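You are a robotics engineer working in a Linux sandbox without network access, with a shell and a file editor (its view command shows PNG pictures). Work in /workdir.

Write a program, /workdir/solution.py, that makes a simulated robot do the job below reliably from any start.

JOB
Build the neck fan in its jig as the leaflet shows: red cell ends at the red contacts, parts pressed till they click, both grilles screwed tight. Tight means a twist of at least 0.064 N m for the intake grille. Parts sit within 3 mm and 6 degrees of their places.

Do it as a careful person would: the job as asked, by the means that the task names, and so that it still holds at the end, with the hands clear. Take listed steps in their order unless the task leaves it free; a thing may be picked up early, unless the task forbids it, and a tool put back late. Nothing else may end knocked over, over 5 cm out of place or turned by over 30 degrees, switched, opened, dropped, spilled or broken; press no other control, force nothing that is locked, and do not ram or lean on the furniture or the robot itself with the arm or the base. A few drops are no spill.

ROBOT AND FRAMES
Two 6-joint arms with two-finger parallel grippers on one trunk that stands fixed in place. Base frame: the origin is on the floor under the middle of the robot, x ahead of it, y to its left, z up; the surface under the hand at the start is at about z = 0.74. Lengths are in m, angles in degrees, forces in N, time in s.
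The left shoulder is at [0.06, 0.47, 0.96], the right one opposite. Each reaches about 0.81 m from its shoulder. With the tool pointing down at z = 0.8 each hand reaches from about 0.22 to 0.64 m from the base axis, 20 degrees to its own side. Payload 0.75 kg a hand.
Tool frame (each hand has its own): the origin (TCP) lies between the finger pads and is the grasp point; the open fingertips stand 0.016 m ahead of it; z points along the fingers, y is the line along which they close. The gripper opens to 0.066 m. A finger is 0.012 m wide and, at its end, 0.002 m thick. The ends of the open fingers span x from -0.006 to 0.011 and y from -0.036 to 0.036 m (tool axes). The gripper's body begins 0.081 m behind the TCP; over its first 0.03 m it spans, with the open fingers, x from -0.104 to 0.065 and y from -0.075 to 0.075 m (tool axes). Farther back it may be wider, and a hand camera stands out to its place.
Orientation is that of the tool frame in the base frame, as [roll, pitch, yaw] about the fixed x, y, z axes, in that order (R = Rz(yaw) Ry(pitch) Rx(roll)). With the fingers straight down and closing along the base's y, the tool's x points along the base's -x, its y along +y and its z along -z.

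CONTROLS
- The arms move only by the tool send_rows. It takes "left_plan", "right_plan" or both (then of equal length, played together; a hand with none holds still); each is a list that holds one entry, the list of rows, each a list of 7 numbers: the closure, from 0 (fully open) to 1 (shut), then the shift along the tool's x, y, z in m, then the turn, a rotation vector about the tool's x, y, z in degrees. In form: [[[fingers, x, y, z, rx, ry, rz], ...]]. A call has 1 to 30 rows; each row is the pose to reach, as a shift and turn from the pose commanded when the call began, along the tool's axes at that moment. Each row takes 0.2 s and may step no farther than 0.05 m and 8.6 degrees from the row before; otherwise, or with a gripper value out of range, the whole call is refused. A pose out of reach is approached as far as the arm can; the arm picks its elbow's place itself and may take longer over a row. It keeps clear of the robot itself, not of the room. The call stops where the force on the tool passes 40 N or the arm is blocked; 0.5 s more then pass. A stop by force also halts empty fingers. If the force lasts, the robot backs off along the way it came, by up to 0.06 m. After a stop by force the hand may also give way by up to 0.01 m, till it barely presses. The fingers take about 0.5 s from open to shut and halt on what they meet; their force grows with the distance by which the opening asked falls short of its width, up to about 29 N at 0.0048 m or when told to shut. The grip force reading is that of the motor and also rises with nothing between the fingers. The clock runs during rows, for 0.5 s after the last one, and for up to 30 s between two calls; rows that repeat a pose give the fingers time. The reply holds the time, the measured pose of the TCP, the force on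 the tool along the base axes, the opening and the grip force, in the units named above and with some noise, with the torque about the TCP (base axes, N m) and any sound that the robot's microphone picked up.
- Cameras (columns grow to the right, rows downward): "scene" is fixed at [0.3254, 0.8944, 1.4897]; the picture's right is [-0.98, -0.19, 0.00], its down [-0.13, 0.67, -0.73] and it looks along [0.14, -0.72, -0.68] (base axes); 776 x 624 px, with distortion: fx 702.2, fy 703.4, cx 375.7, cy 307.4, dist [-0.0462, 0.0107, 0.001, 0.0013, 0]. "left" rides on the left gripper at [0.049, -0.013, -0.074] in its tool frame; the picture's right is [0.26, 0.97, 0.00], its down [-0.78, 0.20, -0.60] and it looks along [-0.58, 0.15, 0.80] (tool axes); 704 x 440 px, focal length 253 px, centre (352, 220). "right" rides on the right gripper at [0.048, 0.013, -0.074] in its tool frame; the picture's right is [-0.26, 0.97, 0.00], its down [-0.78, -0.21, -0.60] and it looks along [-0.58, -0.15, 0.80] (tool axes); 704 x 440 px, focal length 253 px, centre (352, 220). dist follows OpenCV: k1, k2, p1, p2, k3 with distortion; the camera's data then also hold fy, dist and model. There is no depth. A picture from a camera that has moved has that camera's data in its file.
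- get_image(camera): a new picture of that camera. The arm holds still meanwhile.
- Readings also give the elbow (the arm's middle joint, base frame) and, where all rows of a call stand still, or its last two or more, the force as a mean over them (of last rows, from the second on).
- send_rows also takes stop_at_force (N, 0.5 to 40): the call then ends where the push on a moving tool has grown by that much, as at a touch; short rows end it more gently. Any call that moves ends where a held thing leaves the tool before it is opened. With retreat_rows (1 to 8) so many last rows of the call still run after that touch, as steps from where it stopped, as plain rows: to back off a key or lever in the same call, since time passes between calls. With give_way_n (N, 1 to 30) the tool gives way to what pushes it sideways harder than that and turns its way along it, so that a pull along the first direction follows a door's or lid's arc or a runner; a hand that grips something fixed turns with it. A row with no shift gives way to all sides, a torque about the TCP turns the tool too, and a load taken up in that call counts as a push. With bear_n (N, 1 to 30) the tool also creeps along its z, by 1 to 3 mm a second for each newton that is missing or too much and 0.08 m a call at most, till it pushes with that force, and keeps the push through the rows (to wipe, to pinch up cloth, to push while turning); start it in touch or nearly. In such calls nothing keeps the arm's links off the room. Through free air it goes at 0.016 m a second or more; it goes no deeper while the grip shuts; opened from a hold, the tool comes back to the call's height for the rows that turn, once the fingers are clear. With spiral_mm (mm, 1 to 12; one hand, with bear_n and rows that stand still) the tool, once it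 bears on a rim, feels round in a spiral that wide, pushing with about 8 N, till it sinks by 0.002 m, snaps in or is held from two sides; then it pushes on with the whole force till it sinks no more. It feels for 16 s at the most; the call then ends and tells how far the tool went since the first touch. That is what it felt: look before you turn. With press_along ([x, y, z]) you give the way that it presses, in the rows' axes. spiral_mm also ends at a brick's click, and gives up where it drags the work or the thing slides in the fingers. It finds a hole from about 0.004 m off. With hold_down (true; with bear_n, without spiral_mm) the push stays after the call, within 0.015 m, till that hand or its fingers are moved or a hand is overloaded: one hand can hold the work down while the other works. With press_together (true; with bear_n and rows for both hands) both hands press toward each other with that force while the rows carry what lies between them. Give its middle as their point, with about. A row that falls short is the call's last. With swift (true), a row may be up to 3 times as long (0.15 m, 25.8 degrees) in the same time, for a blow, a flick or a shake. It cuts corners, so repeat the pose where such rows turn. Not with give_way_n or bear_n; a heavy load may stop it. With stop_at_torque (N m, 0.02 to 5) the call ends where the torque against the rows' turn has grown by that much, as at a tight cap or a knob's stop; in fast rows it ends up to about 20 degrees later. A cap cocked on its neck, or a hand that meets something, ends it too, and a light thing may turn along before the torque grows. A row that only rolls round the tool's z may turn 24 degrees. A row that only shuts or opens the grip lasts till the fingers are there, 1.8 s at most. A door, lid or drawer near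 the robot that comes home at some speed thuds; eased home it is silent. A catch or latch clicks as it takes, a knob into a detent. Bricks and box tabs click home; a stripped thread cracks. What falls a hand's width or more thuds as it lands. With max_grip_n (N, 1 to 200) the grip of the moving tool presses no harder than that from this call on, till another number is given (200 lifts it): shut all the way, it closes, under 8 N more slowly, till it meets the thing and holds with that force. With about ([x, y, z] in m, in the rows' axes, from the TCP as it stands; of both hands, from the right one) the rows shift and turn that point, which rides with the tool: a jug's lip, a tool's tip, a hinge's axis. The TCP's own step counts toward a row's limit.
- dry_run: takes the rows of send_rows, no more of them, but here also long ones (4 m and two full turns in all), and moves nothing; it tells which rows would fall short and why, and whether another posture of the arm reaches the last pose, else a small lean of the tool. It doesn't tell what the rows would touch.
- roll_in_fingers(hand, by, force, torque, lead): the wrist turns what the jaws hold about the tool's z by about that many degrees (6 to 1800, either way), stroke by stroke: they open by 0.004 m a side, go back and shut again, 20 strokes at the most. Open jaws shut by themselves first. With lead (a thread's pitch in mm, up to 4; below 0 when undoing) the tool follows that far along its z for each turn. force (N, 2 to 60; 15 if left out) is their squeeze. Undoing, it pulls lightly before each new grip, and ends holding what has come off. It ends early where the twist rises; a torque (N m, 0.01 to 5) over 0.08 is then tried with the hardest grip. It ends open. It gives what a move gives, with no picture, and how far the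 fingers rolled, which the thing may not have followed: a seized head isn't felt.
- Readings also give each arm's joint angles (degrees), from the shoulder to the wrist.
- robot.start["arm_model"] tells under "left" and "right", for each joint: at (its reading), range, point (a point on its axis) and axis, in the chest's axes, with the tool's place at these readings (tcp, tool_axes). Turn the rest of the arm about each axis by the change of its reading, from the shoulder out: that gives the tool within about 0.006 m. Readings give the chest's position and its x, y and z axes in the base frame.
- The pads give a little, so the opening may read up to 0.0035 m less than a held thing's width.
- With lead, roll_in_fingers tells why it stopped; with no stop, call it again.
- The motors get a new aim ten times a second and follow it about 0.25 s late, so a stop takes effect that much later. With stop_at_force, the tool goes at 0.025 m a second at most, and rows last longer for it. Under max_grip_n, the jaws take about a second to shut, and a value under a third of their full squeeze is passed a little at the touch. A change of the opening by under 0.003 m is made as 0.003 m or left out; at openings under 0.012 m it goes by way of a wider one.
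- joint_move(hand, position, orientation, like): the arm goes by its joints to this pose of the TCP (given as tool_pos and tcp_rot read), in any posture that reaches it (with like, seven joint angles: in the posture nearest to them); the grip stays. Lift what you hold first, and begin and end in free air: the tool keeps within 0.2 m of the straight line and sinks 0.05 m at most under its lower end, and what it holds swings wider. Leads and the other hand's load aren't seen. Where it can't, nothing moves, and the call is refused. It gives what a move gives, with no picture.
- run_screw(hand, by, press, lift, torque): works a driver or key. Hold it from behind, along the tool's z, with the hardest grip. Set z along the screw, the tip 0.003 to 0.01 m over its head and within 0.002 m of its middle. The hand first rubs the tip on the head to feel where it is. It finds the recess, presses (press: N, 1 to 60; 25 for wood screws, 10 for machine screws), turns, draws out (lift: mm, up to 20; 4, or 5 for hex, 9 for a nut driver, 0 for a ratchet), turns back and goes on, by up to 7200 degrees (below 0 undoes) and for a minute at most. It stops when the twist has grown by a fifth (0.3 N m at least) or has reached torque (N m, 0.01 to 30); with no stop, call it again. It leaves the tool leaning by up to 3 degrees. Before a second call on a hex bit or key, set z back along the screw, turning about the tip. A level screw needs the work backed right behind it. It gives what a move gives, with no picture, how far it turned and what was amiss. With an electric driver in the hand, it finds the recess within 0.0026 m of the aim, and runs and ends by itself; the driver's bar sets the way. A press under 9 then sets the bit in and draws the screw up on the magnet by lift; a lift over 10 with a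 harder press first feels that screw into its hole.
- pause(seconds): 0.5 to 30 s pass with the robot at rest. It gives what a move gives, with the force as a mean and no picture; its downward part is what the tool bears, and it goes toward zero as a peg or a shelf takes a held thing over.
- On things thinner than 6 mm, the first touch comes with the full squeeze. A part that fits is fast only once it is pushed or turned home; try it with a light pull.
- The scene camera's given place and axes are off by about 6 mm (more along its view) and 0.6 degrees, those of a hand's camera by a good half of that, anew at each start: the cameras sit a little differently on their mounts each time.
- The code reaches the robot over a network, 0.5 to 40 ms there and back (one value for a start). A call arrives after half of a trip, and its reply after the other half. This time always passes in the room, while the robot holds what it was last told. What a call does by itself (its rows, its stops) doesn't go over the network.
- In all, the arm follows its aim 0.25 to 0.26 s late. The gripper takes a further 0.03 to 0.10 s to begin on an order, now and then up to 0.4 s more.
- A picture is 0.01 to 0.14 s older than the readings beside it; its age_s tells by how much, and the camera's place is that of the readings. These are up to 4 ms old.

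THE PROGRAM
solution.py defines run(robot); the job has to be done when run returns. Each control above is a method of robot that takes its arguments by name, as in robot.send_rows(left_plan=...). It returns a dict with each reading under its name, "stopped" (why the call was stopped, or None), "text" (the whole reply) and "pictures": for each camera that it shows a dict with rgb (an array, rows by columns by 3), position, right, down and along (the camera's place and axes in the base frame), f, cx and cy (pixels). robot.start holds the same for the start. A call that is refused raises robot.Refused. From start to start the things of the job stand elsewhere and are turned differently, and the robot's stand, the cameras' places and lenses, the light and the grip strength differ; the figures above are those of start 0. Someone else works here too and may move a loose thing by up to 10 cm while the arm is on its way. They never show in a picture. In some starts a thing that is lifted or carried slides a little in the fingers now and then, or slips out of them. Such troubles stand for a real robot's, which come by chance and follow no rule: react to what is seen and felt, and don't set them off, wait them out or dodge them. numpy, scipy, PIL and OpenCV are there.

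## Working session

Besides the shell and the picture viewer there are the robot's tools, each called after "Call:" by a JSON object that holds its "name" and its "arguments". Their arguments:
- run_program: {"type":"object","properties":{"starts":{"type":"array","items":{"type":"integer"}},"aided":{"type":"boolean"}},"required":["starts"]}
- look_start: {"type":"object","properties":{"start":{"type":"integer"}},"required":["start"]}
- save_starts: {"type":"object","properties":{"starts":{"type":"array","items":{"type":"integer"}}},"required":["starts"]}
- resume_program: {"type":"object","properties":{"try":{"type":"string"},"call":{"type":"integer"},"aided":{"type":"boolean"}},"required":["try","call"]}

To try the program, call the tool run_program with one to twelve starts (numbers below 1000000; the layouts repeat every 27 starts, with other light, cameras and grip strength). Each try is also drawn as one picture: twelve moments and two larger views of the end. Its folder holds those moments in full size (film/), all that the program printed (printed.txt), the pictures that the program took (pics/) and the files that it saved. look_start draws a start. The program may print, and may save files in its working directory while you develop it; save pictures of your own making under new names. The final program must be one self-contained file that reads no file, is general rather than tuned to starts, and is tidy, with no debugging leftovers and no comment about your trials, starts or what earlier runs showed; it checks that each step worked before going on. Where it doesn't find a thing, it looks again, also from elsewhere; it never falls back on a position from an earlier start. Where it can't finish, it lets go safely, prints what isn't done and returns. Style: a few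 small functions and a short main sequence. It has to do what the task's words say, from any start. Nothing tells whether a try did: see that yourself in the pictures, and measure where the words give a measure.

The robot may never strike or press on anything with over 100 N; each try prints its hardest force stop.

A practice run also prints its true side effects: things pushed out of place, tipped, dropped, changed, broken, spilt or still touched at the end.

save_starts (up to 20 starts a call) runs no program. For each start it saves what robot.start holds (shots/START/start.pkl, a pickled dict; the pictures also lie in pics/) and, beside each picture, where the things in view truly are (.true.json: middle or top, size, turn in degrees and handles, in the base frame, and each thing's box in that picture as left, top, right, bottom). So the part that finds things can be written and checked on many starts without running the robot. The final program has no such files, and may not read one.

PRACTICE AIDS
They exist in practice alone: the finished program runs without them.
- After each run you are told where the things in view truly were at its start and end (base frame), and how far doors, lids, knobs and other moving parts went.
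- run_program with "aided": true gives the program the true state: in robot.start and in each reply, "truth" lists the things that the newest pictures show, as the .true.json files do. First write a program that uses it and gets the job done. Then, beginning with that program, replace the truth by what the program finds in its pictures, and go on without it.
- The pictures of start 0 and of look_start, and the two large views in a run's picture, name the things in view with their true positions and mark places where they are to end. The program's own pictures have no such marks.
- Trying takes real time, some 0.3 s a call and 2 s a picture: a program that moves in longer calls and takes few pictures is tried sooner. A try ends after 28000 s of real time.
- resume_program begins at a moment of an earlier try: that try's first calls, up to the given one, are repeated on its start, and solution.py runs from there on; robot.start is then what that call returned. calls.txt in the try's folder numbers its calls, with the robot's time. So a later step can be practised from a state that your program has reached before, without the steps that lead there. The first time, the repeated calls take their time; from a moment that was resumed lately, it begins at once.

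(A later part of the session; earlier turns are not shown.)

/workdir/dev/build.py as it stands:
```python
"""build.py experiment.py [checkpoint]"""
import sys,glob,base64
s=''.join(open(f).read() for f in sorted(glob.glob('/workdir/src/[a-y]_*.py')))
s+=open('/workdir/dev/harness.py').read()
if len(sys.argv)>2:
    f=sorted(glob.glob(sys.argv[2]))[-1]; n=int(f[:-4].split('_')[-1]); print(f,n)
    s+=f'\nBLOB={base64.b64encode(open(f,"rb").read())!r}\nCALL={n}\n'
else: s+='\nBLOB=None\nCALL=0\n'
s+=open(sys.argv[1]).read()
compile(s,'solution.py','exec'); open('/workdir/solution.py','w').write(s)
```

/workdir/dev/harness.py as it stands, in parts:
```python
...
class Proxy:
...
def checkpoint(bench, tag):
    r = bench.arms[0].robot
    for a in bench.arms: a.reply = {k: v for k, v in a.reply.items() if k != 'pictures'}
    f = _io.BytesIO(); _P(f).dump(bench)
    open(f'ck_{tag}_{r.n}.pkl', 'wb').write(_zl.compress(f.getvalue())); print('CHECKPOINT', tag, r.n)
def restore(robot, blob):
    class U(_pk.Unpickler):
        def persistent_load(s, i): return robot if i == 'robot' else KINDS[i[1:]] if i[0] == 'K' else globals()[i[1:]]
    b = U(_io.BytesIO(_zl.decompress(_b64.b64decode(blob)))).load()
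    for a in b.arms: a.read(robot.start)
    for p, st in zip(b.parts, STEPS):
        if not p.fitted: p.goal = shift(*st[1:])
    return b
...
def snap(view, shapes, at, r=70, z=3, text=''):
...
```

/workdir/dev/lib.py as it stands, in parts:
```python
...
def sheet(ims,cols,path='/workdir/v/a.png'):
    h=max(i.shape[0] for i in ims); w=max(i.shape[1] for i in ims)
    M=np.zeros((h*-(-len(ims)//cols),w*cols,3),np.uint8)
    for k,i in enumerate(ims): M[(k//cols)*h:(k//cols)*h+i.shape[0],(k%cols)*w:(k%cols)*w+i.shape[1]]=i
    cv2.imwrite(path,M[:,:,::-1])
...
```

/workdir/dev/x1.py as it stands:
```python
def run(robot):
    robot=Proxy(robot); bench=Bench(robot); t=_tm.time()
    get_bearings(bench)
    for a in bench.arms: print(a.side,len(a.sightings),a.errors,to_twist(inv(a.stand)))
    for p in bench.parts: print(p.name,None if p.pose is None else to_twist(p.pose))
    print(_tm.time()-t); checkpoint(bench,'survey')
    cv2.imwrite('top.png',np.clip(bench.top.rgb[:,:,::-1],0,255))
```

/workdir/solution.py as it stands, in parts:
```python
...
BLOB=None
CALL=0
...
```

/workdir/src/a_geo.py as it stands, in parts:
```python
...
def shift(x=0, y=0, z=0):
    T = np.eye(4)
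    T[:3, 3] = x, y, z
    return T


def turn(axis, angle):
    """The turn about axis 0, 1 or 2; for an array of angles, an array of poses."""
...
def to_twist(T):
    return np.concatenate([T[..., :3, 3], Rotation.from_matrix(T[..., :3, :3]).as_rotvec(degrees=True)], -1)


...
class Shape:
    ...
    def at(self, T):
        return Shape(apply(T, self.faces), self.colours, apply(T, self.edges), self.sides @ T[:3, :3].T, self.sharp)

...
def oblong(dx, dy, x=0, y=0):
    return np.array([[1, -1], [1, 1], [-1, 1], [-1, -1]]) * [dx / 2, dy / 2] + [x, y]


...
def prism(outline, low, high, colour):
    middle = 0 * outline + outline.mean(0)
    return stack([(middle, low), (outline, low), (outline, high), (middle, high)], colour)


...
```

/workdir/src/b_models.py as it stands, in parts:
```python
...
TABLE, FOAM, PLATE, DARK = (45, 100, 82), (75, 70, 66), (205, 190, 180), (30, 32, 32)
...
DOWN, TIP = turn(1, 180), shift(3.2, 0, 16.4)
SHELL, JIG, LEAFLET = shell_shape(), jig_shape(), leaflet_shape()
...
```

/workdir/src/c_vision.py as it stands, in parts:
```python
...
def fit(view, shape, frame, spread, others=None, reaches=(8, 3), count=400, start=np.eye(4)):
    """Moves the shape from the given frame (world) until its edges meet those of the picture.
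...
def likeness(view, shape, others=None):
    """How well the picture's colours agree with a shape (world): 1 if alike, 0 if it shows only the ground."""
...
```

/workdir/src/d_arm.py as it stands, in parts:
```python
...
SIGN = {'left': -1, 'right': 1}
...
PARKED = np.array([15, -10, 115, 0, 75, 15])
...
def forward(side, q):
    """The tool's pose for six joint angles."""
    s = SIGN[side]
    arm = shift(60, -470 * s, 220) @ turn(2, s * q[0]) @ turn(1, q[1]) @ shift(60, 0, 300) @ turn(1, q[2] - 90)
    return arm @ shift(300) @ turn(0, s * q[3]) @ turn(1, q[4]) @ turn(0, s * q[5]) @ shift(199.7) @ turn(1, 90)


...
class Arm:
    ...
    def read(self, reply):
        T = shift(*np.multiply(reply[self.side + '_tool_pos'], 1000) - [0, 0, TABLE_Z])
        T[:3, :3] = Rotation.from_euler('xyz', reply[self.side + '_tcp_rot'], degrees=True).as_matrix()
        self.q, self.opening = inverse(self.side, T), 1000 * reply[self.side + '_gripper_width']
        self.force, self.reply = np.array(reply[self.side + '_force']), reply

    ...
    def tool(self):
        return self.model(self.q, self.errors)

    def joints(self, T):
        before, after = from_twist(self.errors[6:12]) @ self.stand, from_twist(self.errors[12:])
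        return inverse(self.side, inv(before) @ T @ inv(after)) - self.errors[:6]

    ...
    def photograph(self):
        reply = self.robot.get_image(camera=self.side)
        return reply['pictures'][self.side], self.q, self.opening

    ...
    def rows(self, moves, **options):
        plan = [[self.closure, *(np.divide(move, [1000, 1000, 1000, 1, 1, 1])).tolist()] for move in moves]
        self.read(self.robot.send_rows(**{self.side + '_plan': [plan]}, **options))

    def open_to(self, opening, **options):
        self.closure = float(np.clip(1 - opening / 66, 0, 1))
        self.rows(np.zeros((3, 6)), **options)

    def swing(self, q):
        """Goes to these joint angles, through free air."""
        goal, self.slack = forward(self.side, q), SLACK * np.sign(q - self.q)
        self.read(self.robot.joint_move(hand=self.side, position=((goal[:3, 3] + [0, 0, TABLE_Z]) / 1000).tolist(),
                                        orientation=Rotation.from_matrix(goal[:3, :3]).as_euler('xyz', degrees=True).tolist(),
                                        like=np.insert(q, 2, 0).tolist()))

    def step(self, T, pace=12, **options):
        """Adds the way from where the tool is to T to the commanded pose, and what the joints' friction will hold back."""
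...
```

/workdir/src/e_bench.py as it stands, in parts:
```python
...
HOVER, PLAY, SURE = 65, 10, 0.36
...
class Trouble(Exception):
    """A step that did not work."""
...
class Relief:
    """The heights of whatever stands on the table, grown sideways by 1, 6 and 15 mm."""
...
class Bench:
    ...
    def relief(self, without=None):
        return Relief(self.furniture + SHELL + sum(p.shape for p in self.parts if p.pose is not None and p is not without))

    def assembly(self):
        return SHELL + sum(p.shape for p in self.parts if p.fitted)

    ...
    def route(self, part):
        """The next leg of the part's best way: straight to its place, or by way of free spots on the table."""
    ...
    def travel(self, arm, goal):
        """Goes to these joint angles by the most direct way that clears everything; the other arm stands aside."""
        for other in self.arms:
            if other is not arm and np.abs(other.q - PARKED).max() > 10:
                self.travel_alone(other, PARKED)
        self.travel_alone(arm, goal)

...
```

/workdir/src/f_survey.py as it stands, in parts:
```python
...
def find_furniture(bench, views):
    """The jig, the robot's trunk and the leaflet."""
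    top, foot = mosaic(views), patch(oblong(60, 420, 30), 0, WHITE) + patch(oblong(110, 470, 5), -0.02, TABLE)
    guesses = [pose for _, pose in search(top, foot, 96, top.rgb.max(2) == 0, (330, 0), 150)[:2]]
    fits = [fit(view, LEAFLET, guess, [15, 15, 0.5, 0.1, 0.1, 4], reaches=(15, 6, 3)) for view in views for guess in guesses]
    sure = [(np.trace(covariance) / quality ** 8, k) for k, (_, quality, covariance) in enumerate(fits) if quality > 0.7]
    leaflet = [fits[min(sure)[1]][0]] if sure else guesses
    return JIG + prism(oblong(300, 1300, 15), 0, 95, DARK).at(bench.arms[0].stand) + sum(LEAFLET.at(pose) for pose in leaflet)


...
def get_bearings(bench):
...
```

```bash
cd /workdir/src; python - <<'E'
p='e_bench.py'; s=open(p).read()
s=s.replace("Relief(self.furniture + SHELL + sum(p.shape for p in self.parts if p.pose is not None and p is not without))","Relief(sum([self.furniture, SHELL] + [p.shape for p in self.parts if p.pose is not None and p is not without]))")
s=s.replace("SHELL + sum(p.shape for p in self.parts if p.fitted)","sum([SHELL] + [p.shape for p in self.parts if p.fitted])")
open(p,'w').write(s)
p='f_survey.py'; s=open(p).read()
s=s.replace("return JIG + prism(oblong(300, 1300, 15), 0, 95, DARK).at(bench.arms[0].stand) + sum(LEAFLET.at(pose) for pose in leaflet)","return sum([JIG, prism(oblong(300, 1300, 15), 0, 95, DARK).at(bench.arms[0].stand)] + [LEAFLET.at(pose) for pose in leaflet])")
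open(p,'w').write(s)
E
cd ../dev; python build.py x1.py
```

```text
(no output)
```

Call:
{"name": "run_program", "arguments": {"starts": [2]}}

```text
start 2: the program ran to its end; ended at 47 s after 50 calls; force stops 0; side effects: none; picture: runs/011_start2/film.png
truly, at the start (base frame, m): blower motor middle [0.502, -0.107, 0.745], turned 146.0 degrees; white impeller middle [0.324, -0.132, 0.749], turned 173.0 degrees; purple cell middle [0.31, 0.344, 0.754], turned -92.0 degrees; charge board middle [0.361, 0.248, 0.748], turned -135.0 degrees; socket cover middle [0.505, 0.26, 0.749], turned -90.0 degrees; intake grille middle [0.488, -0.166, 0.745], turned -92.0 degrees; blower motor middle [0.302, -0.211, 0.745], turned -140.0 degrees; white impeller middle [0.411, -0.204, 0.749], turned 155.0 degrees; purple cell middle [0.308, 0.3, 0.754], turned -92.0 degrees; switch board middle [0.252, -0.275, 0.746], turned -100.0 degrees; button cover middle [0.454, 0.423, 0.749], turned -118.0 degrees; intake grille middle [0.337, -0.318, 0.745], turned -15.0 degrees; orange button middle [0.281, -0.018, 0.745], turned 13.0 degrees; neck pad middle [0.577, -0.243, 0.747], turned -102.0 degrees; neck fan shell middle [0.454, 0.07, 0.765], turned -90.0 degrees; cell cradle middle [0.309, 0.323, 0.744], turned -92.0 degrees
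truly, at the end (base frame, m): blower motor middle [0.502, -0.107, 0.745], turned 146.0 degrees; white impeller middle [0.324, -0.132, 0.749], turned 173.0 degrees; purple cell middle [0.31, 0.344, 0.754], turned -92.0 degrees; charge board middle [0.361, 0.248, 0.748], turned -135.0 degrees; socket cover middle [0.505, 0.26, 0.749], turned -90.0 degrees; intake grille middle [0.488, -0.166, 0.745], turned -92.0 degrees; blower motor middle [0.302, -0.211, 0.745], turned -140.0 degrees; white impeller middle [0.411, -0.204, 0.749], turned 155.0 degrees; purple cell middle [0.308, 0.3, 0.754], turned -92.0 degrees; switch board middle [0.252, -0.275, 0.746], turned -100.0 degrees; button cover middle [0.454, 0.423, 0.749], turned -118.0 degrees; intake grille middle [0.337, -0.318, 0.745], turned -15.0 degrees; neck pad middle [0.577, -0.243, 0.747], turned -102.0 degrees; cell cradle middle [0.309, 0.323, 0.744], turned -92.0 degrees
left 5 [-0.18 -0.13  0.06  2.87 -0.76 -0.4  12.63 15.51 -0.21 -0.   -0.02 -0.26 -0.02 -0.05 -0.01  0.01 -0.13  0.  ] [380.36  78.45   0.     0.     0.    -0.8 ]
right 5 [ -0.1   -0.34   0.53   1.77  -1.34   1.86   8.33 -11.36   0.26  -0.    -0.06   1.49   0.12  -0.07   0.04   0.1   -0.07   0.01] [377.04  62.74   0.     0.     0.     1.73]
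motor [ 132.9  -177.     -1.63    0.04    0.13    0.  ]
motor [ -67.68 -281.6    -1.16    0.05   -0.01    0.  ]
impeller [ -45.81 -202.31    0.57    0.09   -0.01    0.  ]
impeller [  41.17 -273.86    0.11   -0.06   -0.06   -0.  ]
cell [-58.79 276.63  10.    -0.01  -0.53  -1.77]
cell [-60.5  231.2   14.27   0.     0.07  -1.68]
switch board [-104.77 -347.65   10.08   -9.72 -107.71   -7.03]
charge board [ -8.95 177.94   0.07   0.06  -0.29 -45.69]
socket cover [ 81.7  191.1   -0.08   0.01   0.05   0.32]
button cover [ 37.46 380.69  -0.5   -0.06   0.02 -28.35]
grille [ 118.25 -236.09   -0.32   -0.02   -0.06    0.  ]
grille [ -31.99 -388.45   -0.37   -0.      0.01    0.  ]
pad [ 224.24 -315.65    0.49    0.08   -0.15  -11.68]
button [-89.31 -87.76  -0.21  -0.12   0.06   0.  ]
143.3917338848114
CHECKPOINT survey 50
[ WARN:0@143.734] global loadsave.cpp:1063 imwrite_ Unsupported depth image for selected encoder is fallbacked to CV_8U.
```

```bash
cd /workdir/src; cat > g_work.py <<'E'


# ---------------------------------------------------------------- picking and placing

def glide(arm, T, heights):
    """Comes down to the last of these heights above a pose, making good the arm's drift at each."""
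    for height in heights:
        arm.step(shift(z=height) @ T)
        log('   glide', height, (arm.tool - shift(z=height) @ T)[:3, 3], to_twist(inv(T) @ arm.tool)[3:], arm.force)


def sight_part(bench, arm, part, doubt):
    """Measures a part that lies on the table; False if it is not where it was."""
    view, ground = arm.view(*arm.photograph()), shift(*part.pose[:2, 3])
    shape = part.shape.at(inv(ground))
    frame, quality, _ = fit(view, shape, ground, [doubt, doubt, 1.5, 0.5, 0.5, 6 if part.kind.period else 0.1], JIG, (3 * doubt, 4, 3))
    log('  sight', part.name, quality, likeness(view, shape.at(frame), JIG), to_twist(inv(ground) @ frame))
    snap(view, [shape.at(frame)], frame[:3, 3], text=f'sight {quality:.2f}')
    if quality * likeness(view, shape.at(frame), JIG) < 0.25:
        return False
    part.pose = frame @ inv(ground) @ part.pose
    return True


def pick(bench, part, leg):
    arm, grip = leg.arm, inv(part.pose) @ leg.source @ leg.grip
    arm.open_to(66)
    bench.travel(arm, arm.joints(shift(z=HOVER) @ part.pose @ grip))
    if not sight_part(bench, arm, part, 5):
        raise Trouble('lost')
    clear = part.shape.faces[..., 2].max() - (part.pose @ grip @ TIP)[2, 3] + 7
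    glide(arm, part.pose @ grip, (clear + 14, clear + 4, clear))
    if not sight_part(bench, arm, part, 2):
        raise Trouble('lost')
    arm.open_to(leg.width + PLAY)
    glide(arm, part.pose @ grip, (clear - 4, 4, 1.5, 0))
    arm.grip = inv(part.pose @ grip @ inv(leg.grip)) @ arm.tool
    arm.open_to(0)
    log('  closed', arm.opening, leg.width, arm.reply[arm.side + '_finger_force'])
    arm.load = part
    glide(arm, arm.tool, (10, HOVER))
    log('  lifted', arm.opening)


def sight_load(arm, view, others, spread=(1.5, 0.5, 0.8, 1, 3, 1)):
    """Measures how the part sits in the fingers; returns how sure that is."""
    pinch = arm.tool @ TIP
    shape = arm.load.kind.shape.at(inv(arm.grip @ TIP))
    frame, quality, _ = fit(view, shape, pinch, spread, others, (8, 4, 3))
    log('  load', quality, likeness(view, shape.at(frame), others), to_twist(inv(pinch) @ frame))
    arm.grip = arm.grip @ TIP @ inv(frame) @ arm.tool
    return quality


def sight_shell(bench, arm, view, guess):
    """The shell's pose as this arm sees it from here."""
    load = arm.load.kind.shape.at(arm.tool @ inv(arm.grip)) if arm.load else None
    frame, quality, covariance = fit(view, bench.assembly(), guess, [3, 3, 2, 0.6, 0.6, 0.8], JIG + load if load else JIG, (10, 4, 3), 900)
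    log('  shell', quality, to_twist(frame), np.sqrt(np.diag(covariance)))
    return frame


def align(bench, arm, target, height, shell):
    view = arm.view(*arm.photograph())
    sight_load(arm, view, bench.assembly().at(shell) + JIG)
    shell = sight_shell(bench, arm, view, shell)
    pose = arm.tool @ inv(arm.grip)
    log('  offset', to_twist(shift(*-target[:3, 3]) @ inv(shell) @ pose @ inv(target) @ shift(*target[:3, 3])))
    snap(view, [arm.load.kind.shape.at(pose), bench.assembly().at(shell)], (arm.tool @ TIP)[:3, 3], 110, 2, f'align {height}')
    return shell
E
cd ../dev; cat >> harness.py <<'E'
def log(*a): print(*[round(float(x), 2) if isinstance(x, (float, np.floating)) else x for x in a])
def begin(robot):
    robot = Proxy(robot, CALL)
    if BLOB: return restore(robot, BLOB)
    bench = Bench(robot); get_bearings(bench); checkpoint(bench, 'survey'); return bench
E
cat > x2.py <<'E'
def run(robot):
    bench=begin(robot); part=bench.parts[1]
    leg=bench.route(part); arm=leg.arm; log(arm.side,leg.final,to_twist(leg.target@leg.grip))
    pick(bench,part,leg)
    bench.travel(arm,arm.joints(shift(z=HOVER)@leg.target@arm.grip))
    shell=align(bench,arm,leg.target,HOVER,np.eye(4))
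    glide(arm,shell@leg.target@arm.grip,(50,43,40))
    shell=align(bench,arm,leg.target,40,shell)
    glide(arm,shell@leg.target@arm.grip,(37,35,33))
    shell=align(bench,arm,leg.target,33,shell)
    glide(arm,shell@leg.target@arm.grip,(28,22,17,14,12))
    shell=align(bench,arm,leg.target,12,shell)
    checkpoint(bench,'a')
    for h in (10,8,6,4,3,2,1,0,-1):
        glide(arm,shell@leg.target@arm.grip,(h,)); log(arm.reply['text'][-150:])
        if arm.force[2]>25: break
    shell=align(bench,arm,leg.target,0,shell)
    log(arm.reply['text'])
E
python build.py x2.py '../runs/011_start2/ck_survey*'; tail -3 ../runs/011_start2/calls.txt
cat > snaps.py <<'E'
import sys,glob,cv2,numpy as np
d=sorted(glob.glob('/workdir/runs/*'+(sys.argv[1] if len(sys.argv)>1 and sys.argv[1]!='-' else '')+'*'))[-1]
F=sorted(glob.glob(d+'/snap_*.png'))
if len(sys.argv)>2: F=[F[i] for i in eval('np.r_['+sys.argv[2]+']') if -len(F)<=i<len(F)]
ims=[cv2.imread(f) for f in F]; cols=min(4,len(ims)); h=max(i.shape[0] for i in ims); w=max(i.shape[1] for i in ims)
M=np.zeros((h*-(-len(ims)//cols),w*cols,3),np.uint8)
for k,i in enumerate(ims): M[(k//cols)*h:(k//cols)*h+i.shape[0],(k%cols)*w:(k%cols)*w+i.shape[1]]=i
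cv2.imwrite('/workdir/v/a.png',M); print(d,len(F))
E
```

```text
../runs/011_start2/ck_survey_50.pkl 50
48 46.0 s get_image
49 47.4 s joint_move
50 47.4 s get_image
```

Call:
{"name": "resume_program", "arguments": {"try": "011_start2", "call": 50}}

```text
start 2: the program ran to its end; ended at 80 s after 42 calls; force stops 0; side effects: neck shell is still touched; neck motor2 is still touched; picture: runs/012_start2/film.png
truly, at the start (base frame, m): blower motor middle [0.502, -0.107, 0.745], turned 146.0 degrees; white impeller middle [0.324, -0.132, 0.749], turned 173.0 degrees; purple cell middle [0.31, 0.344, 0.754], turned -92.0 degrees; charge board middle [0.361, 0.248, 0.748], turned -135.0 degrees; socket cover middle [0.505, 0.26, 0.749], turned -90.0 degrees; intake grille middle [0.488, -0.166, 0.745], turned -92.0 degrees; blower motor middle [0.302, -0.211, 0.745], turned -140.0 degrees; white impeller middle [0.411, -0.204, 0.749], turned 155.0 degrees; purple cell middle [0.308, 0.3, 0.754], turned -92.0 degrees; switch board middle [0.252, -0.275, 0.746], turned -100.0 degrees; button cover middle [0.454, 0.423, 0.749], turned -118.0 degrees; intake grille middle [0.337, -0.318, 0.745], turned -15.0 degrees; orange button middle [0.281, -0.018, 0.745], turned 13.0 degrees; neck pad middle [0.577, -0.243, 0.747], turned -102.0 degrees; neck fan shell middle [0.454, 0.07, 0.765], turned -90.0 degrees; cell cradle middle [0.309, 0.323, 0.744], turned -92.0 degrees
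truly, at the end (base frame, m): blower motor middle [0.502, -0.107, 0.745], turned 146.0 degrees; white impeller middle [0.324, -0.132, 0.749], turned 173.0 degrees; purple cell middle [0.31, 0.344, 0.754], turned -92.0 degrees; charge board middle [0.361, 0.248, 0.748], turned -135.0 degrees; socket cover middle [0.505, 0.26, 0.749], turned -90.0 degrees; intake grille middle [0.488, -0.166, 0.745], turned -92.0 degrees; blower motor middle [0.37, 0.005, 0.762], turned -166.0 degrees; white impeller middle [0.411, -0.204, 0.749], turned 155.0 degrees; purple cell middle [0.308, 0.3, 0.754], turned -92.0 degrees; switch board middle [0.252, -0.275, 0.746], turned -100.0 degrees; button cover middle [0.454, 0.423, 0.749], turned -118.0 degrees; intake grille middle [0.337, -0.318, 0.745], turned -15.0 degrees; neck pad middle [0.577, -0.243, 0.747], turned -102.0 degrees; neck fan shell middle [0.454, 0.07, 0.765], turned -90.0 degrees; cell cradle middle [0.309, 0.323, 0.744], turned -92.0 degrees; leaflet middle [0.75, 0.095, 0.873], turned -83.0 degrees
0, 1.0, 0.0], [0.0, 0.0, 1.0]]
   glide 6 [0.5  0.95 2.  ] [-0.16 -0.22  0.11] [3.6 5.3 8.9]
 tool's z of: [120.0, -230.0]
chest position: [-0.0003, -0.0001, 0.9599]
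chest axes: [[1.0, 0.0, 0.0002], [0.0, 1.0, 0.0001], [-0.0002, -0.0001, 1.0]]
   glide 4 [0.52 0.97 4.03] [-0.35  0.09  0.31] [-2.3 -4.2  9.3]
 tool's z of: [120.0, -230.0]
chest position: [-0.0002, -0.0001, 0.9599]
chest axes: [[1.0, 0.0, 0.0001], [0.0, 1.0, 0.0001], [-0.0001, -0.0001, 1.0]]
   glide 3 [0.81 1.24 4.81] [-0.36 -0.32  0.02] [ 0.8  1.1 14.6]
 tool's z of: [120.0, -230.0]
chest position: [-0.0003, -0.0001, 0.9599]
chest axes: [[1.0, 0.0, 0.0003], [0.0, 1.0, 0.0001], [-0.0003, -0.0001, 1.0]]
   glide 2 [1.02 1.37 5.52] [-0.25 -0.02  0.11] [ -8.6 -12.4  16.6]
 tool's z of: [120.0, -230.0]
chest position: [-0.0004, -0.0001, 0.9599]
chest axes: [[1.0, 0.0, 0.0003], [0.0, 1.0, 0.0002], [-0.0003, -0.0002, 1.0]]
   glide 1 [1.71 1.05 3.48] [-0.07 -0.43 -0.08] [-2.  -4.7 19.1]
 tool's z of: [120.0, -230.0]
chest position: [-0.0004, -0.0002, 0.9599]
chest axes: [[1.0, 0.0, 0.0003], [0.0, 1.0, 0.0002], [-0.0003, -0.0002, 1.0]]
   glide 0 [ 1.96  0.72 -1.86] [-0.46 -0.43 -0.04] [-1.3 -3.  18.1]
 tool's z of: [120.0, -230.0]
chest position: [-0.0003, -0.0001, 0.9599]
chest axes: [[1.0, 0.0, 0.0002], [0.0, 1.0, 0.0001], [-0.0002, -0.0001, 1.0]]
   glide -1 [ 1.97  0.84 -0.85] [-0.46 -0.23 -0.05] [-2.4 -6.6 13.3]
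n about the tool's z of: [120.0, -230.0]
chest position: [-0.0002, 0.0, 0.9599]
chest axes: [[1.0, 0.0, 0.0001], [0.0, 1.0, 0.0], [-0.0001, 0.0, 1.0]]
  load 0.5 0.73 [-0.4  -0.14 -5.23  1.36 -1.29 -0.  ]
  shell 0.51 [-0.18  0.93  0.27 -0.07  0.19 -0.14] [0.1  0.06 0.09 0.11 0.09 0.06]
  offset [ 2.18  0.19  3.25 -0.97 -1.54  0.03]
t: 79.8
left_tool_pos: [0.3443, 0.3949, 0.9834]
left_tcp_rot: [179.6, -0.8, 179.8]
left_force: [-1.1, 0.6, -0.4]
left_moment: [0.03, -0.02, -0.05]
left_gripper_width: 0.066
left_finger_force: 0.0
left_joint angles: [14.9, -9.6, 0.0, 115.6, -0.2, 74.9, 14.7]
left_elbow: [0.068, 0.4681, 1.2661]
right_tool_pos: [0.3757, 0.0042, 0.7663]
right_tcp_rot: [-177.9, 0.2, -177.3]
right_force: [-2.4, -6.6, 13.3]
right_moment: [0.19, -0.06, 0.12]
right_gripper_width: 0.0204
right_finger_force: 33.2
right_joint angles: [56.8, 60.1, 0.0, 47.7, -1.5, 73.8, 54.5]
right_elbow: [0.219, -0.2269, 1.0579]
right joints allow a turn about the tool's z of: [120.0, -230.0]
chest position: [-0.0002, 0.0, 0.9599]
chest axes: [[1.0, 0.0, 0.0001], [0.0, 1.0, 0.0], [-0.0001, 0.0, 1.0]]
```

```bash
cd /workdir/dev; grep -v "chest\|tool's z" ../runs/012_start2/printed.txt | head -52; python snaps.py
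```

```text
right True [  3.2 -66.   30.7   0.  180.    0. ]
  sight motor 0.84 0.67 [ 0.97  0.11 -0.9   0.02  0.05  0.  ]
   glide 27.52 [-0.24 -0.01 -0.6 ] [-0.26  0.27  0.65] [0.5 0.1 1.7]
   glide 17.52 [ 0.09 -1.06 -1.92] [-0.12 -0.26 -0.  ] [-0.1 -0.3  2.7]
   glide 13.52 [-1.82 -2.63 -0.94] [ 0.01  0.43 -0.01] [-2.1 -2.6  1.5]
  sight motor 0.8 0.65 [ 0.09 -0.12  0.82  0.13 -0.29 -0.  ]
   glide 9.52 [-1.26 -0.31 -0.23] [-0.23  0.46  0.31] [-2.8 -3.4  2.1]
   glide 4 [0.6  1.01 0.63] [-0.13 -0.15  0.03] [0.4 0.1 2.5]
   glide 1.5 [1.02 0.38 0.55] [-0.03 -0.26 -0.07] [-0.2 -0.1  1.7]
   glide 0 [-0.9  -0.42 -1.07] [0.19 0.14 0.03] [-0.3 -1.1  2. ]
  closed 20.4 22.3 33.2
   glide 10 [-0.84 -1.4  -2.19] [ 0.19  0.5  -0.04] [ 1.5  0.8 -3.1]
   glide 65 [ 0.12 -0.93  0.16] [ 0.25  0.05 -0.23] [ 0.3 -1.2 -3.6]
  lifted 20.4
  load 0.57 0.73 [ 0.2  -0.08 -0.53  0.14 -0.82  0.06]
  shell 0.55 [-0.11  0.05  0.45 -0.2   0.3  -0.08] [0.11 0.09 0.19 0.13 0.15 0.06]
  offset [-3.42 -6.76 53.57 -1.15 -0.21  0.43]
   glide 50 [ 2.51 -1.84  0.85] [ 0.14 -0.16  0.18] [-5.5 -8.5  0.7]
   glide 43 [2.45 0.93 0.41] [-0.47 -0.54  0.33] [1.6 1.1 1.7]
   glide 40 [-1.16 -1.64 -2.42] [0.37 0.54 0.42] [-0.7 -2.4  0.6]
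  load 0.57 0.74 [ 0.09  0.05 -0.1  -0.21  0.45  0.06]
  shell 0.56 [-0.04  0.01  0.38 -0.13  0.21 -0.06] [0.1  0.08 0.15 0.13 0.13 0.06]
  offset [-1.63 -1.71 37.85 -0.24  1.08 -0.49]
   glide 37 [-0.49  0.59  0.38] [ 0.11  0.18 -0.09] [ 3.8  5.5 -0.9]
   glide 35 [1.11 0.67 1.96] [ 0.09 -0.32  0.03] [4.  5.5 0.2]
   glide 33 [-1.06 -0.25 -3.38] [-0.19  0.08  0.07] [1.6 3.  1.3]
  load 0.58 0.75 [ 0.06  0.04  0.   -0.22  0.07  0.01]
  shell 0.55 [ 0.04  0.03  0.14 -0.13  0.13  0.02] [0.1  0.08 0.14 0.14 0.12 0.06]
  offset [-1.37 -0.24 29.84  0.42  0.23 -0.16]
   glide 28 [-0.95 -2.59 -1.95] [0.39 0.4  0.14] [-3.9 -7.5  1. ]
   glide 22 [ 0.86 -0.71  0.76] [ 0.17 -0.19 -0.03] [-3.4 -8.3  0.9]
   glide 17 [-0.02 -1.61 -2.85] [ 0.48  0.09 -0.12] [-4.4 -5.7  2.5]
   glide 14 [-1.18  0.61 -0.77] [-0.11  0.41  0.08] [ 1.6  2.1 -0.5]
   glide 12 [0.73 1.58 0.93] [-0.33 -0.18  0.  ] [0.6 1.3 1.2]
  load 0.56 0.73 [ 0.12  0.03 -0.22 -0.14 -0.01  0.  ]
  shell 0.49 [-0.43  0.26  0.07 -0.13  0.16 -0.18] [0.11 0.07 0.12 0.14 0.1  0.07]
  offset [ 1.33  1.46 13.22  0.47 -0.22  0.2 ]
CHECKPOINT a 82
   glide 10 [-0.44 -0.84 -1.67] [ 0.45 -0.05 -0.3 ] [-3.7 -7.2  2.4]
   glide 8 [-0.19  0.28  0.01] [-0.04  0.27  0.1 ] [2.  3.2 2.3]
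   glide 6 [0.5  0.95 2.  ] [-0.16 -0.22  0.11] [3.6 5.3 8.9]
   glide 4 [0.52 0.97 4.03] [-0.35  0.09  0.31] [-2.3 -4.2  9.3]
   glide 3 [0.81 1.24 4.81] [-0.36 -0.32  0.02] [ 0.8  1.1 14.6]
   glide 2 [1.02 1.37 5.52] [-0.25 -0.02  0.11] [ -8.6 -12.4  16.6]
   glide 1 [1.71 1.05 3.48] [-0.07 -0.43 -0.08] [-2.  -4.7 19.1]
   glide 0 [ 1.96  0.72 -1.86] [-0.46 -0.43 -0.04] [-1.3 -3.  18.1]
   glide -1 [ 1.97  0.84 -0.85] [-0.46 -0.23 -0.05] [-2.4 -6.6 13.3]
  load 0.5 0.73 [-0.4  -0.14 -5.23  1.36 -1.29 -0.  ]
  shell 0.51 [-0.18  0.93  0.27 -0.07  0.19 -0.14] [0.1  0.06 0.09 0.11 0.09 0.06]
  offset [ 2.18  0.19  3.25 -0.97 -1.54  0.03]
t: 79.8
left_tool_pos: [0.3443, 0.3949, 0.9834]
/workdir/runs/012_start2 7
```

View /workdir/v/a.png

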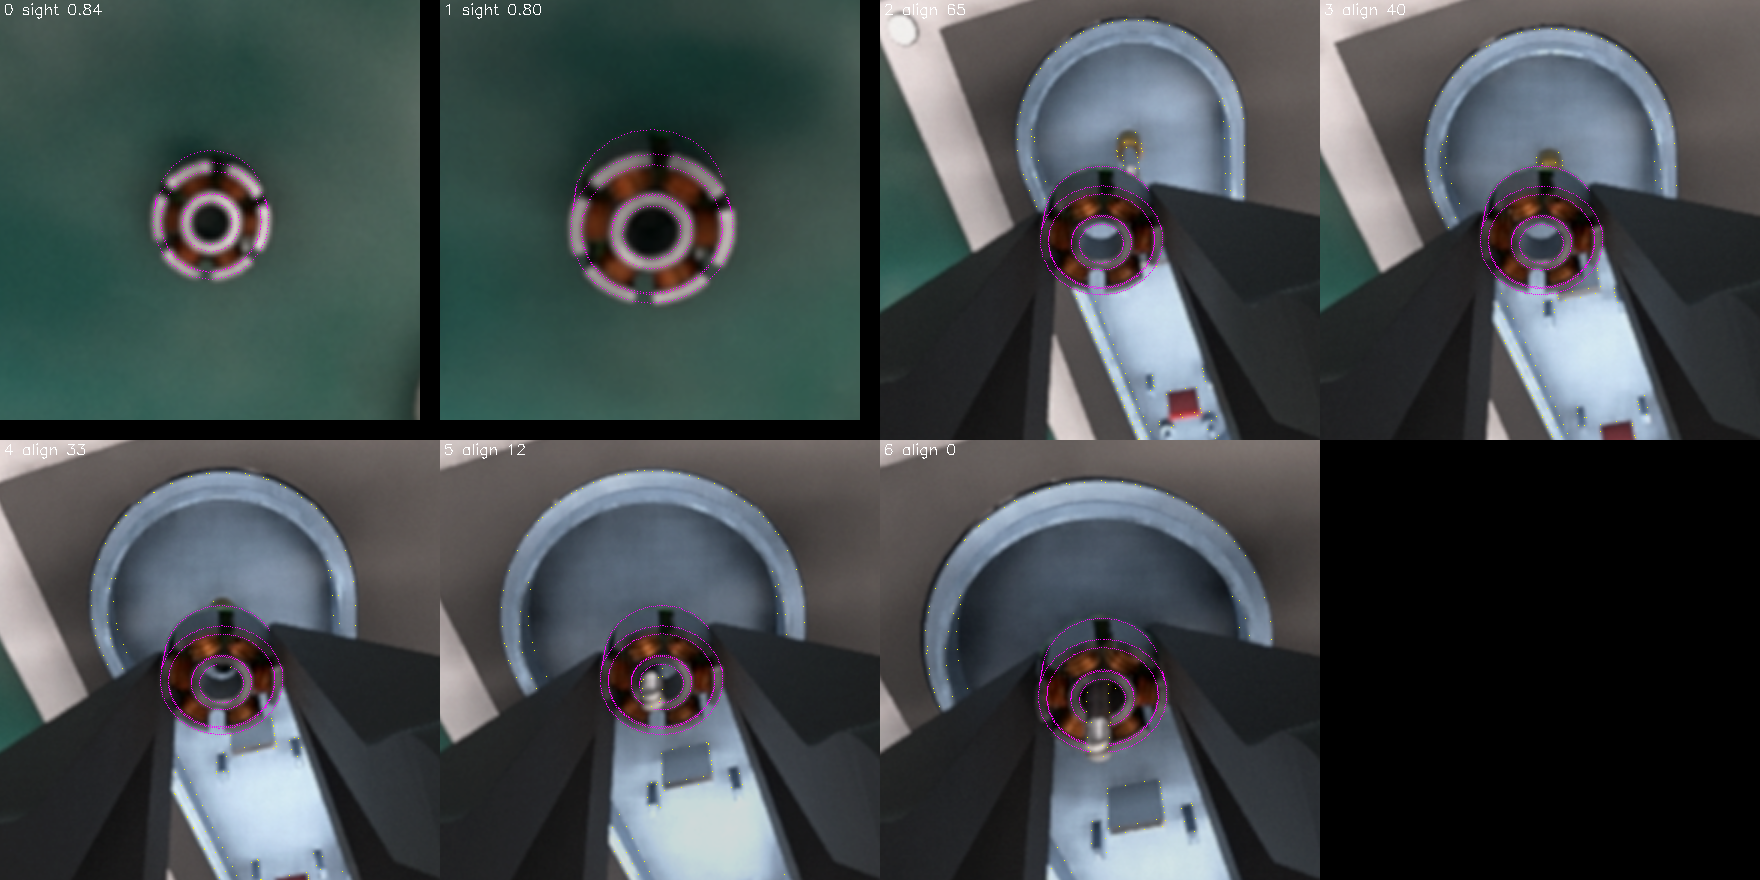

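```bash
cd /workdir/dev; cat > x3.py <<'E'
def run(robot):
    bench=begin(robot); rng=np.random.default_rng(0); out=[]
    for arm,y in zip(bench.arms[::-1],(-66,66)):
        c=arm.joints(shift(60,y,130)@turn(2,20*SIGN[arm.side])@DOWN); bench.travel(arm,c)
        def go(c2,n=1,hold=0):
            nonlocal c
            move=to_twist(inv(forward(arm.side,c))@forward(arm.side,c2))
            arm.rows(list(np.linspace(0,move,n+1)[1:])+[move]*hold); c=c2
            out.append((arm.side,c,arm.q,n,hold))
        go(c); go(c)
        for amp,n,hold,N in ((0.12,1,0,14),(0.3,1,0,6),(0.3,4,0,6),(0.8,1,0,2),(0.8,5,0,2),(0.8,1,5,2)):
            for sg in (1,-1):
                for i in range(N): go(c+sg*amp*np.array([1,1.5,-1.2,1,1,1]),n,hold)
    _pk.dump(out,open('log.pkl','wb'))
E
python build.py x3.py '../runs/011_start2/ck_survey*'
```

```text
../runs/011_start2/ck_survey_50.pkl 50
```

Call:
{"name": "resume_program", "arguments": {"try": "011_start2", "call": 50}}

```text
start 2: the program ran to its end; ended at 179 s after 136 calls; force stops 0; side effects: none; picture: runs/013_start2/film.png
truly, at the start (base frame, m): blower motor middle [0.502, -0.107, 0.745], turned 146.0 degrees; white impeller middle [0.324, -0.132, 0.749], turned 173.0 degrees; purple cell middle [0.31, 0.344, 0.754], turned -92.0 degrees; charge board middle [0.361, 0.248, 0.748], turned -135.0 degrees; socket cover middle [0.505, 0.26, 0.749], turned -90.0 degrees; intake grille middle [0.488, -0.166, 0.745], turned -92.0 degrees; blower motor middle [0.302, -0.211, 0.745], turned -140.0 degrees; white impeller middle [0.411, -0.204, 0.749], turned 155.0 degrees; purple cell middle [0.308, 0.3, 0.754], turned -92.0 degrees; switch board middle [0.252, -0.275, 0.746],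 turned -100.0 degrees; button cover middle [0.454, 0.423, 0.749], turned -118.0 degrees; intake grille middle [0.337, -0.318, 0.745], turned -15.0 degrees; orange button middle [0.281, -0.018, 0.745], turned 13.0 degrees; neck pad middle [0.577, -0.243, 0.747], turned -102.0 degrees; neck fan shell middle [0.454, 0.07, 0.765], turned -90.0 degrees; cell cradle middle [0.309, 0.323, 0.744], turned -92.0 degrees
truly, at the end (base frame, m): blower motor middle [0.502, -0.107, 0.745], turned 146.0 degrees; white impeller middle [0.324, -0.132, 0.749], turned 173.0 degrees; purple cell middle [0.31, 0.344, 0.754], turned -92.0 degrees; charge board middle [0.361, 0.248, 0.748], turned -135.0 degrees; socket cover middle [0.505, 0.26, 0.749], turned -90.0 degrees; intake grille middle [0.488, -0.166, 0.745], turned -92.0 degrees; blower motor middle [0.302, -0.211, 0.745], turned -140.0 degrees; white impeller middle [0.411, -0.204, 0.749], turned 155.0 degrees; purple cell middle [0.308, 0.3, 0.754], turned -92.0 degrees; switch board middle [0.252, -0.275, 0.746], turned -100.0 degrees; button cover middle [0.454, 0.423, 0.749], turned -118.0 degrees; intake grille middle [0.337, -0.318, 0.745], turned -15.0 degrees; neck pad middle [0.577, -0.243, 0.747], turned -102.0 degrees; neck fan shell middle [0.454, 0.07, 0.765], turned -90.0 degrees; cell cradle middle [0.309, 0.323, 0.744], turned -92.0 degrees; leaflet middle [0.75, 0.095, 0.873], turned -83.0 degrees
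```

```bash
cd /workdir/dev; cat > plot.py <<'E'
import numpy as np, cv2
def plot(series,w=860,h=190,title=''):
    img=np.full((h,w,3),255,np.uint8); lo=min(np.min(s) for s in series); hi=max(np.max(s) for s in series); pad=.08*(hi-lo); lo-=pad; hi+=pad
    st=10**np.floor(np.log10((hi-lo)/2)); st*= 5 if (hi-lo)/st>14 else 2 if (hi-lo)/st>7 else 1
    for g in np.arange(np.ceil(lo/st)*st,hi,st):
        y=int(h-(g-lo)/(hi-lo)*h); cv2.line(img,(0,y),(w,y),(215,215,215)); cv2.putText(img,f'{g:.2f}',(0,y),0,.35,(0,0,0))
    for s,c in zip(series,[(255,0,0),(0,0,255),(0,150,0),(200,0,200)]):
        P=np.int32(np.c_[30+np.arange(len(s))*(w-40)/len(s),h-(np.array(s)-lo)/(hi-lo)*h]); cv2.polylines(img,[P],False,c)
        for p in P: cv2.circle(img,tuple(p),2,c,-1)
    cv2.putText(img,title,(w-150,12),0,.45,(0,0,0)); cv2.rectangle(img,(0,0),(w-1,h-1),(0,0,0)); return img
E
python - <<'E'
from lib import *; from plot import plot
L=pickle.load(open(sorted(glob.glob('../runs/*/log.pkl'))[-1],'rb')); ims=[]
for j in range(6):
  for side in ('right','left'):
    c=np.array([l[1] for l in L if l[0]==side]); q=np.array([l[2] for l in L if l[0]==side])
    ims.append(plot([c[:,j]-c[0,j],q[:,j]-c[0,j],c[:,j]-q[:,j]],title=f'{side} q{j+1}'))
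sheet(ims,2)
E
```

```text
(no output)
```

View /workdir/v/a.png

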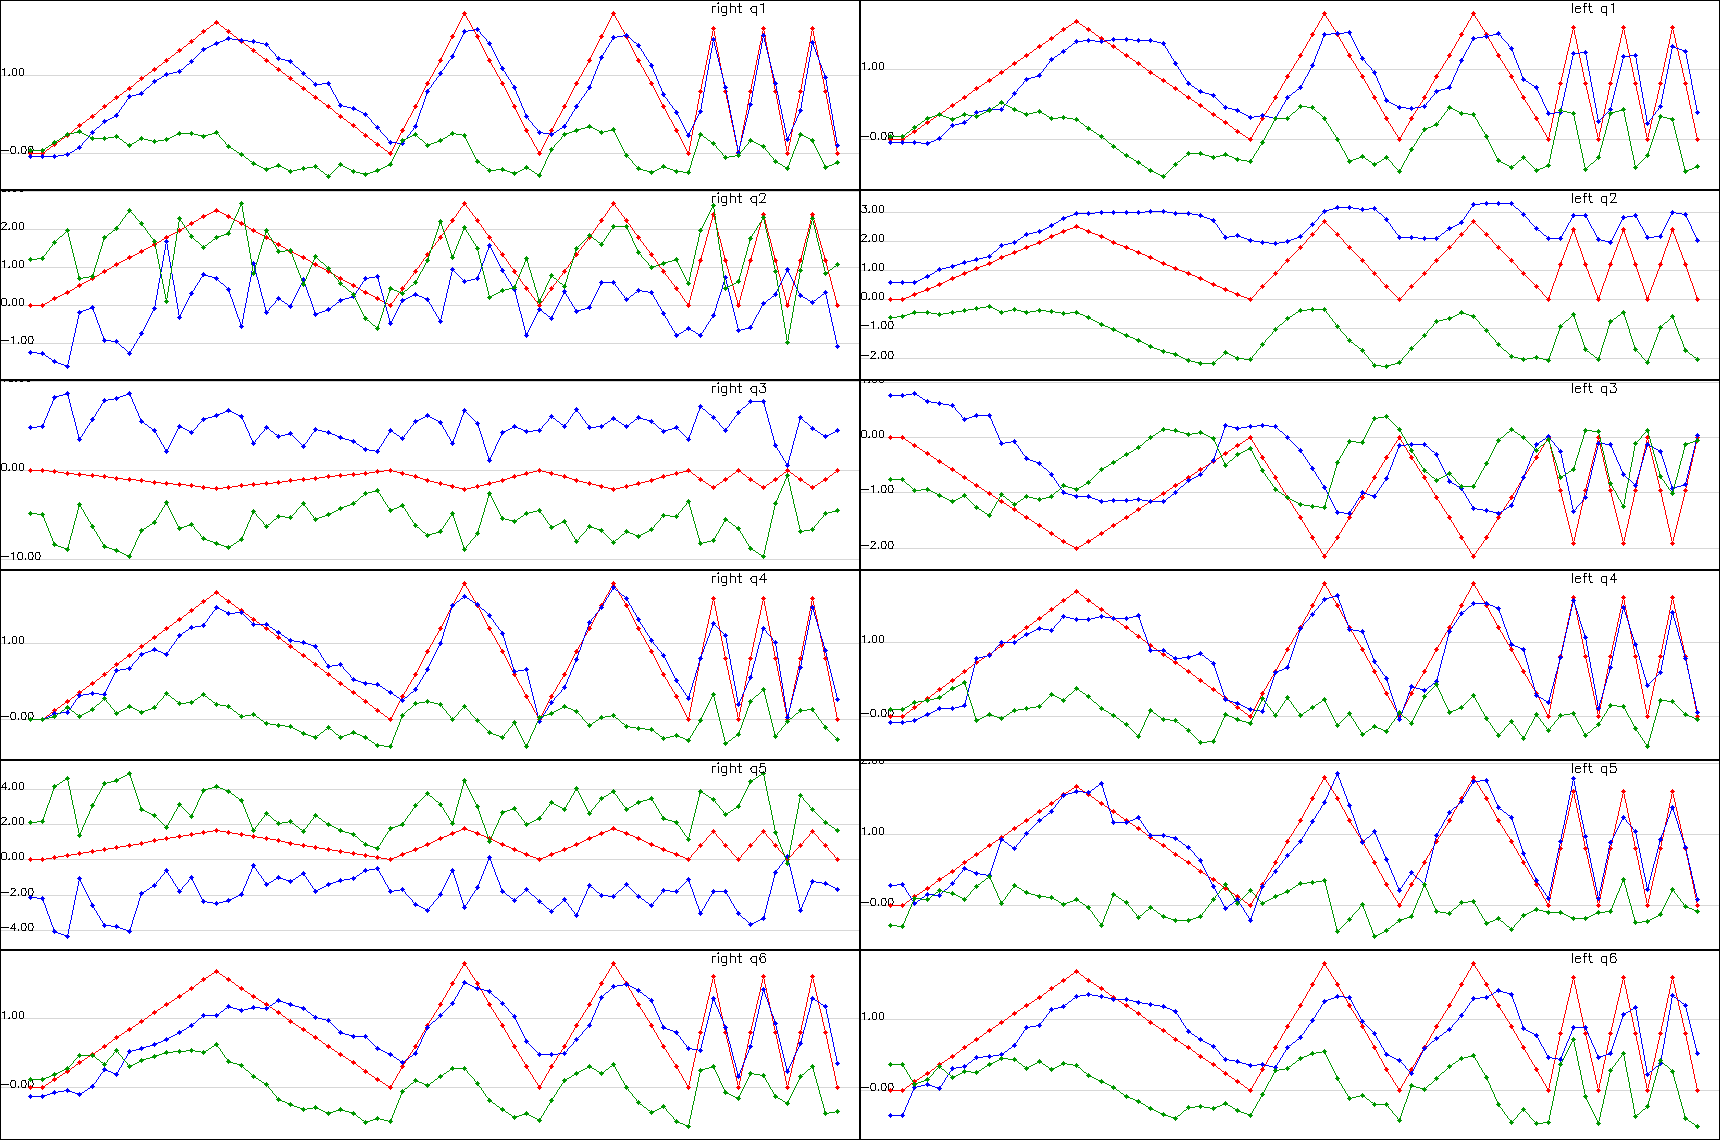

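```bash
cd /workdir/dev; cat > x3.py <<'E'
def run(robot):
    bench=begin(robot); rng=np.random.default_rng(0)
    W=np.array([0.25,0.8,0.5,0.12,0,0.3])
    for arm,x,y in ((bench.arms[1],0,-66),(bench.arms[0],119,66),(bench.arms[0],0,66)):
      for gain,f,th,pace in ((1,0,1,12),(.6,0,1,12),(.6,0,1,1.5),(.8,.5,.2,12),(.7,.5,.2,1.5)):
        E=[]
        for trial in range(3):
            T=shift(x+rng.normal()*5,y+rng.normal()*5,60)@turn(2,20*SIGN[arm.side])@DOWN
            arm.swing(arm.joints(shift(*rng.normal(size=2)*30,85)@T)); prev=arm.joints(shift(z=65)@T); arm.swing(prev); slack=W*f*np.sign(prev-arm.q)*0; e=[]
            T=shift(*rng.normal(size=2)*1.5)@T; prev=arm.joints(shift(z=65)@T)
            for i,h in enumerate((45,35,28,22,17,13,10,7,4)):
                goal=arm.joints(shift(z=h)@T); start=arm.q
                wanted=goal-prev+(gain if i else 1)*(prev-start); prev=goal
                push=wanted+np.clip(np.abs(wanted)/th,0,1)**2*(W*f*np.sign(wanted)-slack)
                move=to_twist(inv(forward(arm.side,start))@forward(arm.side,start+push))
                arm.rows(np.linspace(0,move,int(norm(move[:3])/(pace if i else 12))+2)[1:])
                slack=np.clip(slack+push-(arm.q-start),-W*f,W*f)
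                e.append((arm.tool@TIP-shift(z=h)@T@TIP)[:3,3])
            E.append(e)
        E=np.array(E); log(arm.side,x,gain,f,pace,'xy',np.sqrt((E[...,:2]**2).sum(2).mean(0)).round(1),'late',np.sqrt((E[:,4:,:2]**2).sum(2).mean()),'z',np.sqrt((E[:,4:,2]**2).mean()))
      arm.swing(PARKED)
E
python build.py x3.py '../runs/011_start2/ck_survey*'
```

```text
../runs/011_start2/ck_survey_50.pkl 50
```

Call:
{"name": "resume_program", "arguments": {"try": "011_start2", "call": 50}}

```text
start 2: the program ran to its end; ended at 549 s after 498 calls; force stops 0; side effects: none; picture: runs/014_start2/film.png
truly, at the start (base frame, m): blower motor middle [0.502, -0.107, 0.745], turned 146.0 degrees; white impeller middle [0.324, -0.132, 0.749], turned 173.0 degrees; purple cell middle [0.31, 0.344, 0.754], turned -92.0 degrees; charge board middle [0.361, 0.248, 0.748], turned -135.0 degrees; socket cover middle [0.505, 0.26, 0.749], turned -90.0 degrees; intake grille middle [0.488, -0.166, 0.745], turned -92.0 degrees; blower motor middle [0.302, -0.211, 0.745], turned -140.0 degrees; white impeller middle [0.411, -0.204, 0.749], turned 155.0 degrees; purple cell middle [0.308, 0.3, 0.754], turned -92.0 degrees; switch board middle [0.252, -0.275, 0.746], turned -100.0 degrees; button cover middle [0.454, 0.423, 0.749], turned -118.0 degrees; intake grille middle [0.337, -0.318, 0.745], turned -15.0 degrees; orange button middle [0.281, -0.018, 0.745], turned 13.0 degrees; neck pad middle [0.577, -0.243, 0.747], turned -102.0 degrees; neck fan shell middle [0.454, 0.07, 0.765], turned -90.0 degrees; cell cradle middle [0.309, 0.323, 0.744], turned -92.0 degrees
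truly, at the end (base frame, m): blower motor middle [0.502, -0.107, 0.745], turned 146.0 degrees; white impeller middle [0.324, -0.132, 0.749], turned 173.0 degrees; purple cell middle [0.31, 0.344, 0.754], turned -92.0 degrees; charge board middle [0.361, 0.248, 0.748], turned -135.0 degrees; socket cover middle [0.505, 0.26, 0.749], turned -90.0 degrees; intake grille middle [0.488, -0.166, 0.745], turned -92.0 degrees; blower motor middle [0.302, -0.211, 0.745], turned -140.0 degrees; white impeller middle [0.411, -0.204, 0.749], turned 155.0 degrees; purple cell middle [0.308, 0.3, 0.754], turned -92.0 degrees; switch board middle [0.252, -0.275, 0.746], turned -100.0 degrees; button cover middle [0.454, 0.423, 0.749], turned -118.0 degrees; intake grille middle [0.337, -0.318, 0.745], turned -15.0 degrees; neck pad middle [0.577, -0.243, 0.747], turned -102.0 degrees; cell cradle middle [0.309, 0.323, 0.744], turned -92.0 degrees; neck fan shell middle [0.454, 0.07, 0.765], turned -90.0 degrees
right 0 1 0 12 xy [3.5 1.2 2.9 1.9 1.  2.3 0.9 2.1 1.7] late 1.71 z 1.41
right 0 0.6 0 12 xy [1.  3.7 2.1 1.7 1.5 1.8 1.8 1.8 2.1] late 1.79 z 2.13
right 0 0.6 0 1.5 xy [2.2 3.1 2.4 2.3 1.1 1.6 1.  1.4 1.8] late 1.41 z 1.73
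right 0 0.8 0.5 12 xy [1.4 1.9 1.2 2.2 1.7 1.5 2.  2.4 1.7] late 1.88 z 2.91
right 0 0.7 0.5 1.5 xy [2.4 2.3 2.6 2.9 2.6 1.6 0.9 1.9 1.6] late 1.81 z 1.96
left 119 1 0 12 xy [2.1 1.1 1.6 1.1 2.3 1.4 1.5 2.6 1.2] late 1.89 z 1.64
left 119 0.6 0 12 xy [1.9 3.  2.  2.  1.4 1.7 1.9 1.2 1.5] late 1.53 z 1.2
left 119 0.6 0 1.5 xy [1.2 2.7 2.  1.  0.7 0.8 1.4 0.9 0.7] late 0.96 z 1.01
left 119 0.8 0.5 12 xy [1.6 2.2 1.1 1.7 1.6 2.  2.  1.7 3.4] late 2.23 z 2.91
left 119 0.7 0.5 1.5 xy [2.1 1.9 1.5 1.  2.1 1.4 1.  2.  1.1] late 1.59 z 2.56
left 0 1 0 12 xy [0.9 4.  1.2 1.7 2.2 1.3 2.5 1.9 0.7] late 1.84 z 1.4
left 0 0.6 0 12 xy [2.  3.6 2.  1.3 1.1 2.  1.2 1.3 1.8] late 1.54 z 0.9
left 0 0.6 0 1.5 xy [1.8 3.9 2.1 1.3 1.3 1.2 1.2 1.2 1. ] late 1.19 z 0.98
left 0 0.8 0.5 12 xy [2.5 1.1 0.9 1.4 2.1 2.  0.8 1.5 2. ] late 1.77 z 2.06
left 0 0.7 0.5 1.5 xy [1.8 2.6 3.6 1.8 1.4 3.2 2.4 2.1 2. ] late 2.29 z 3.47
```

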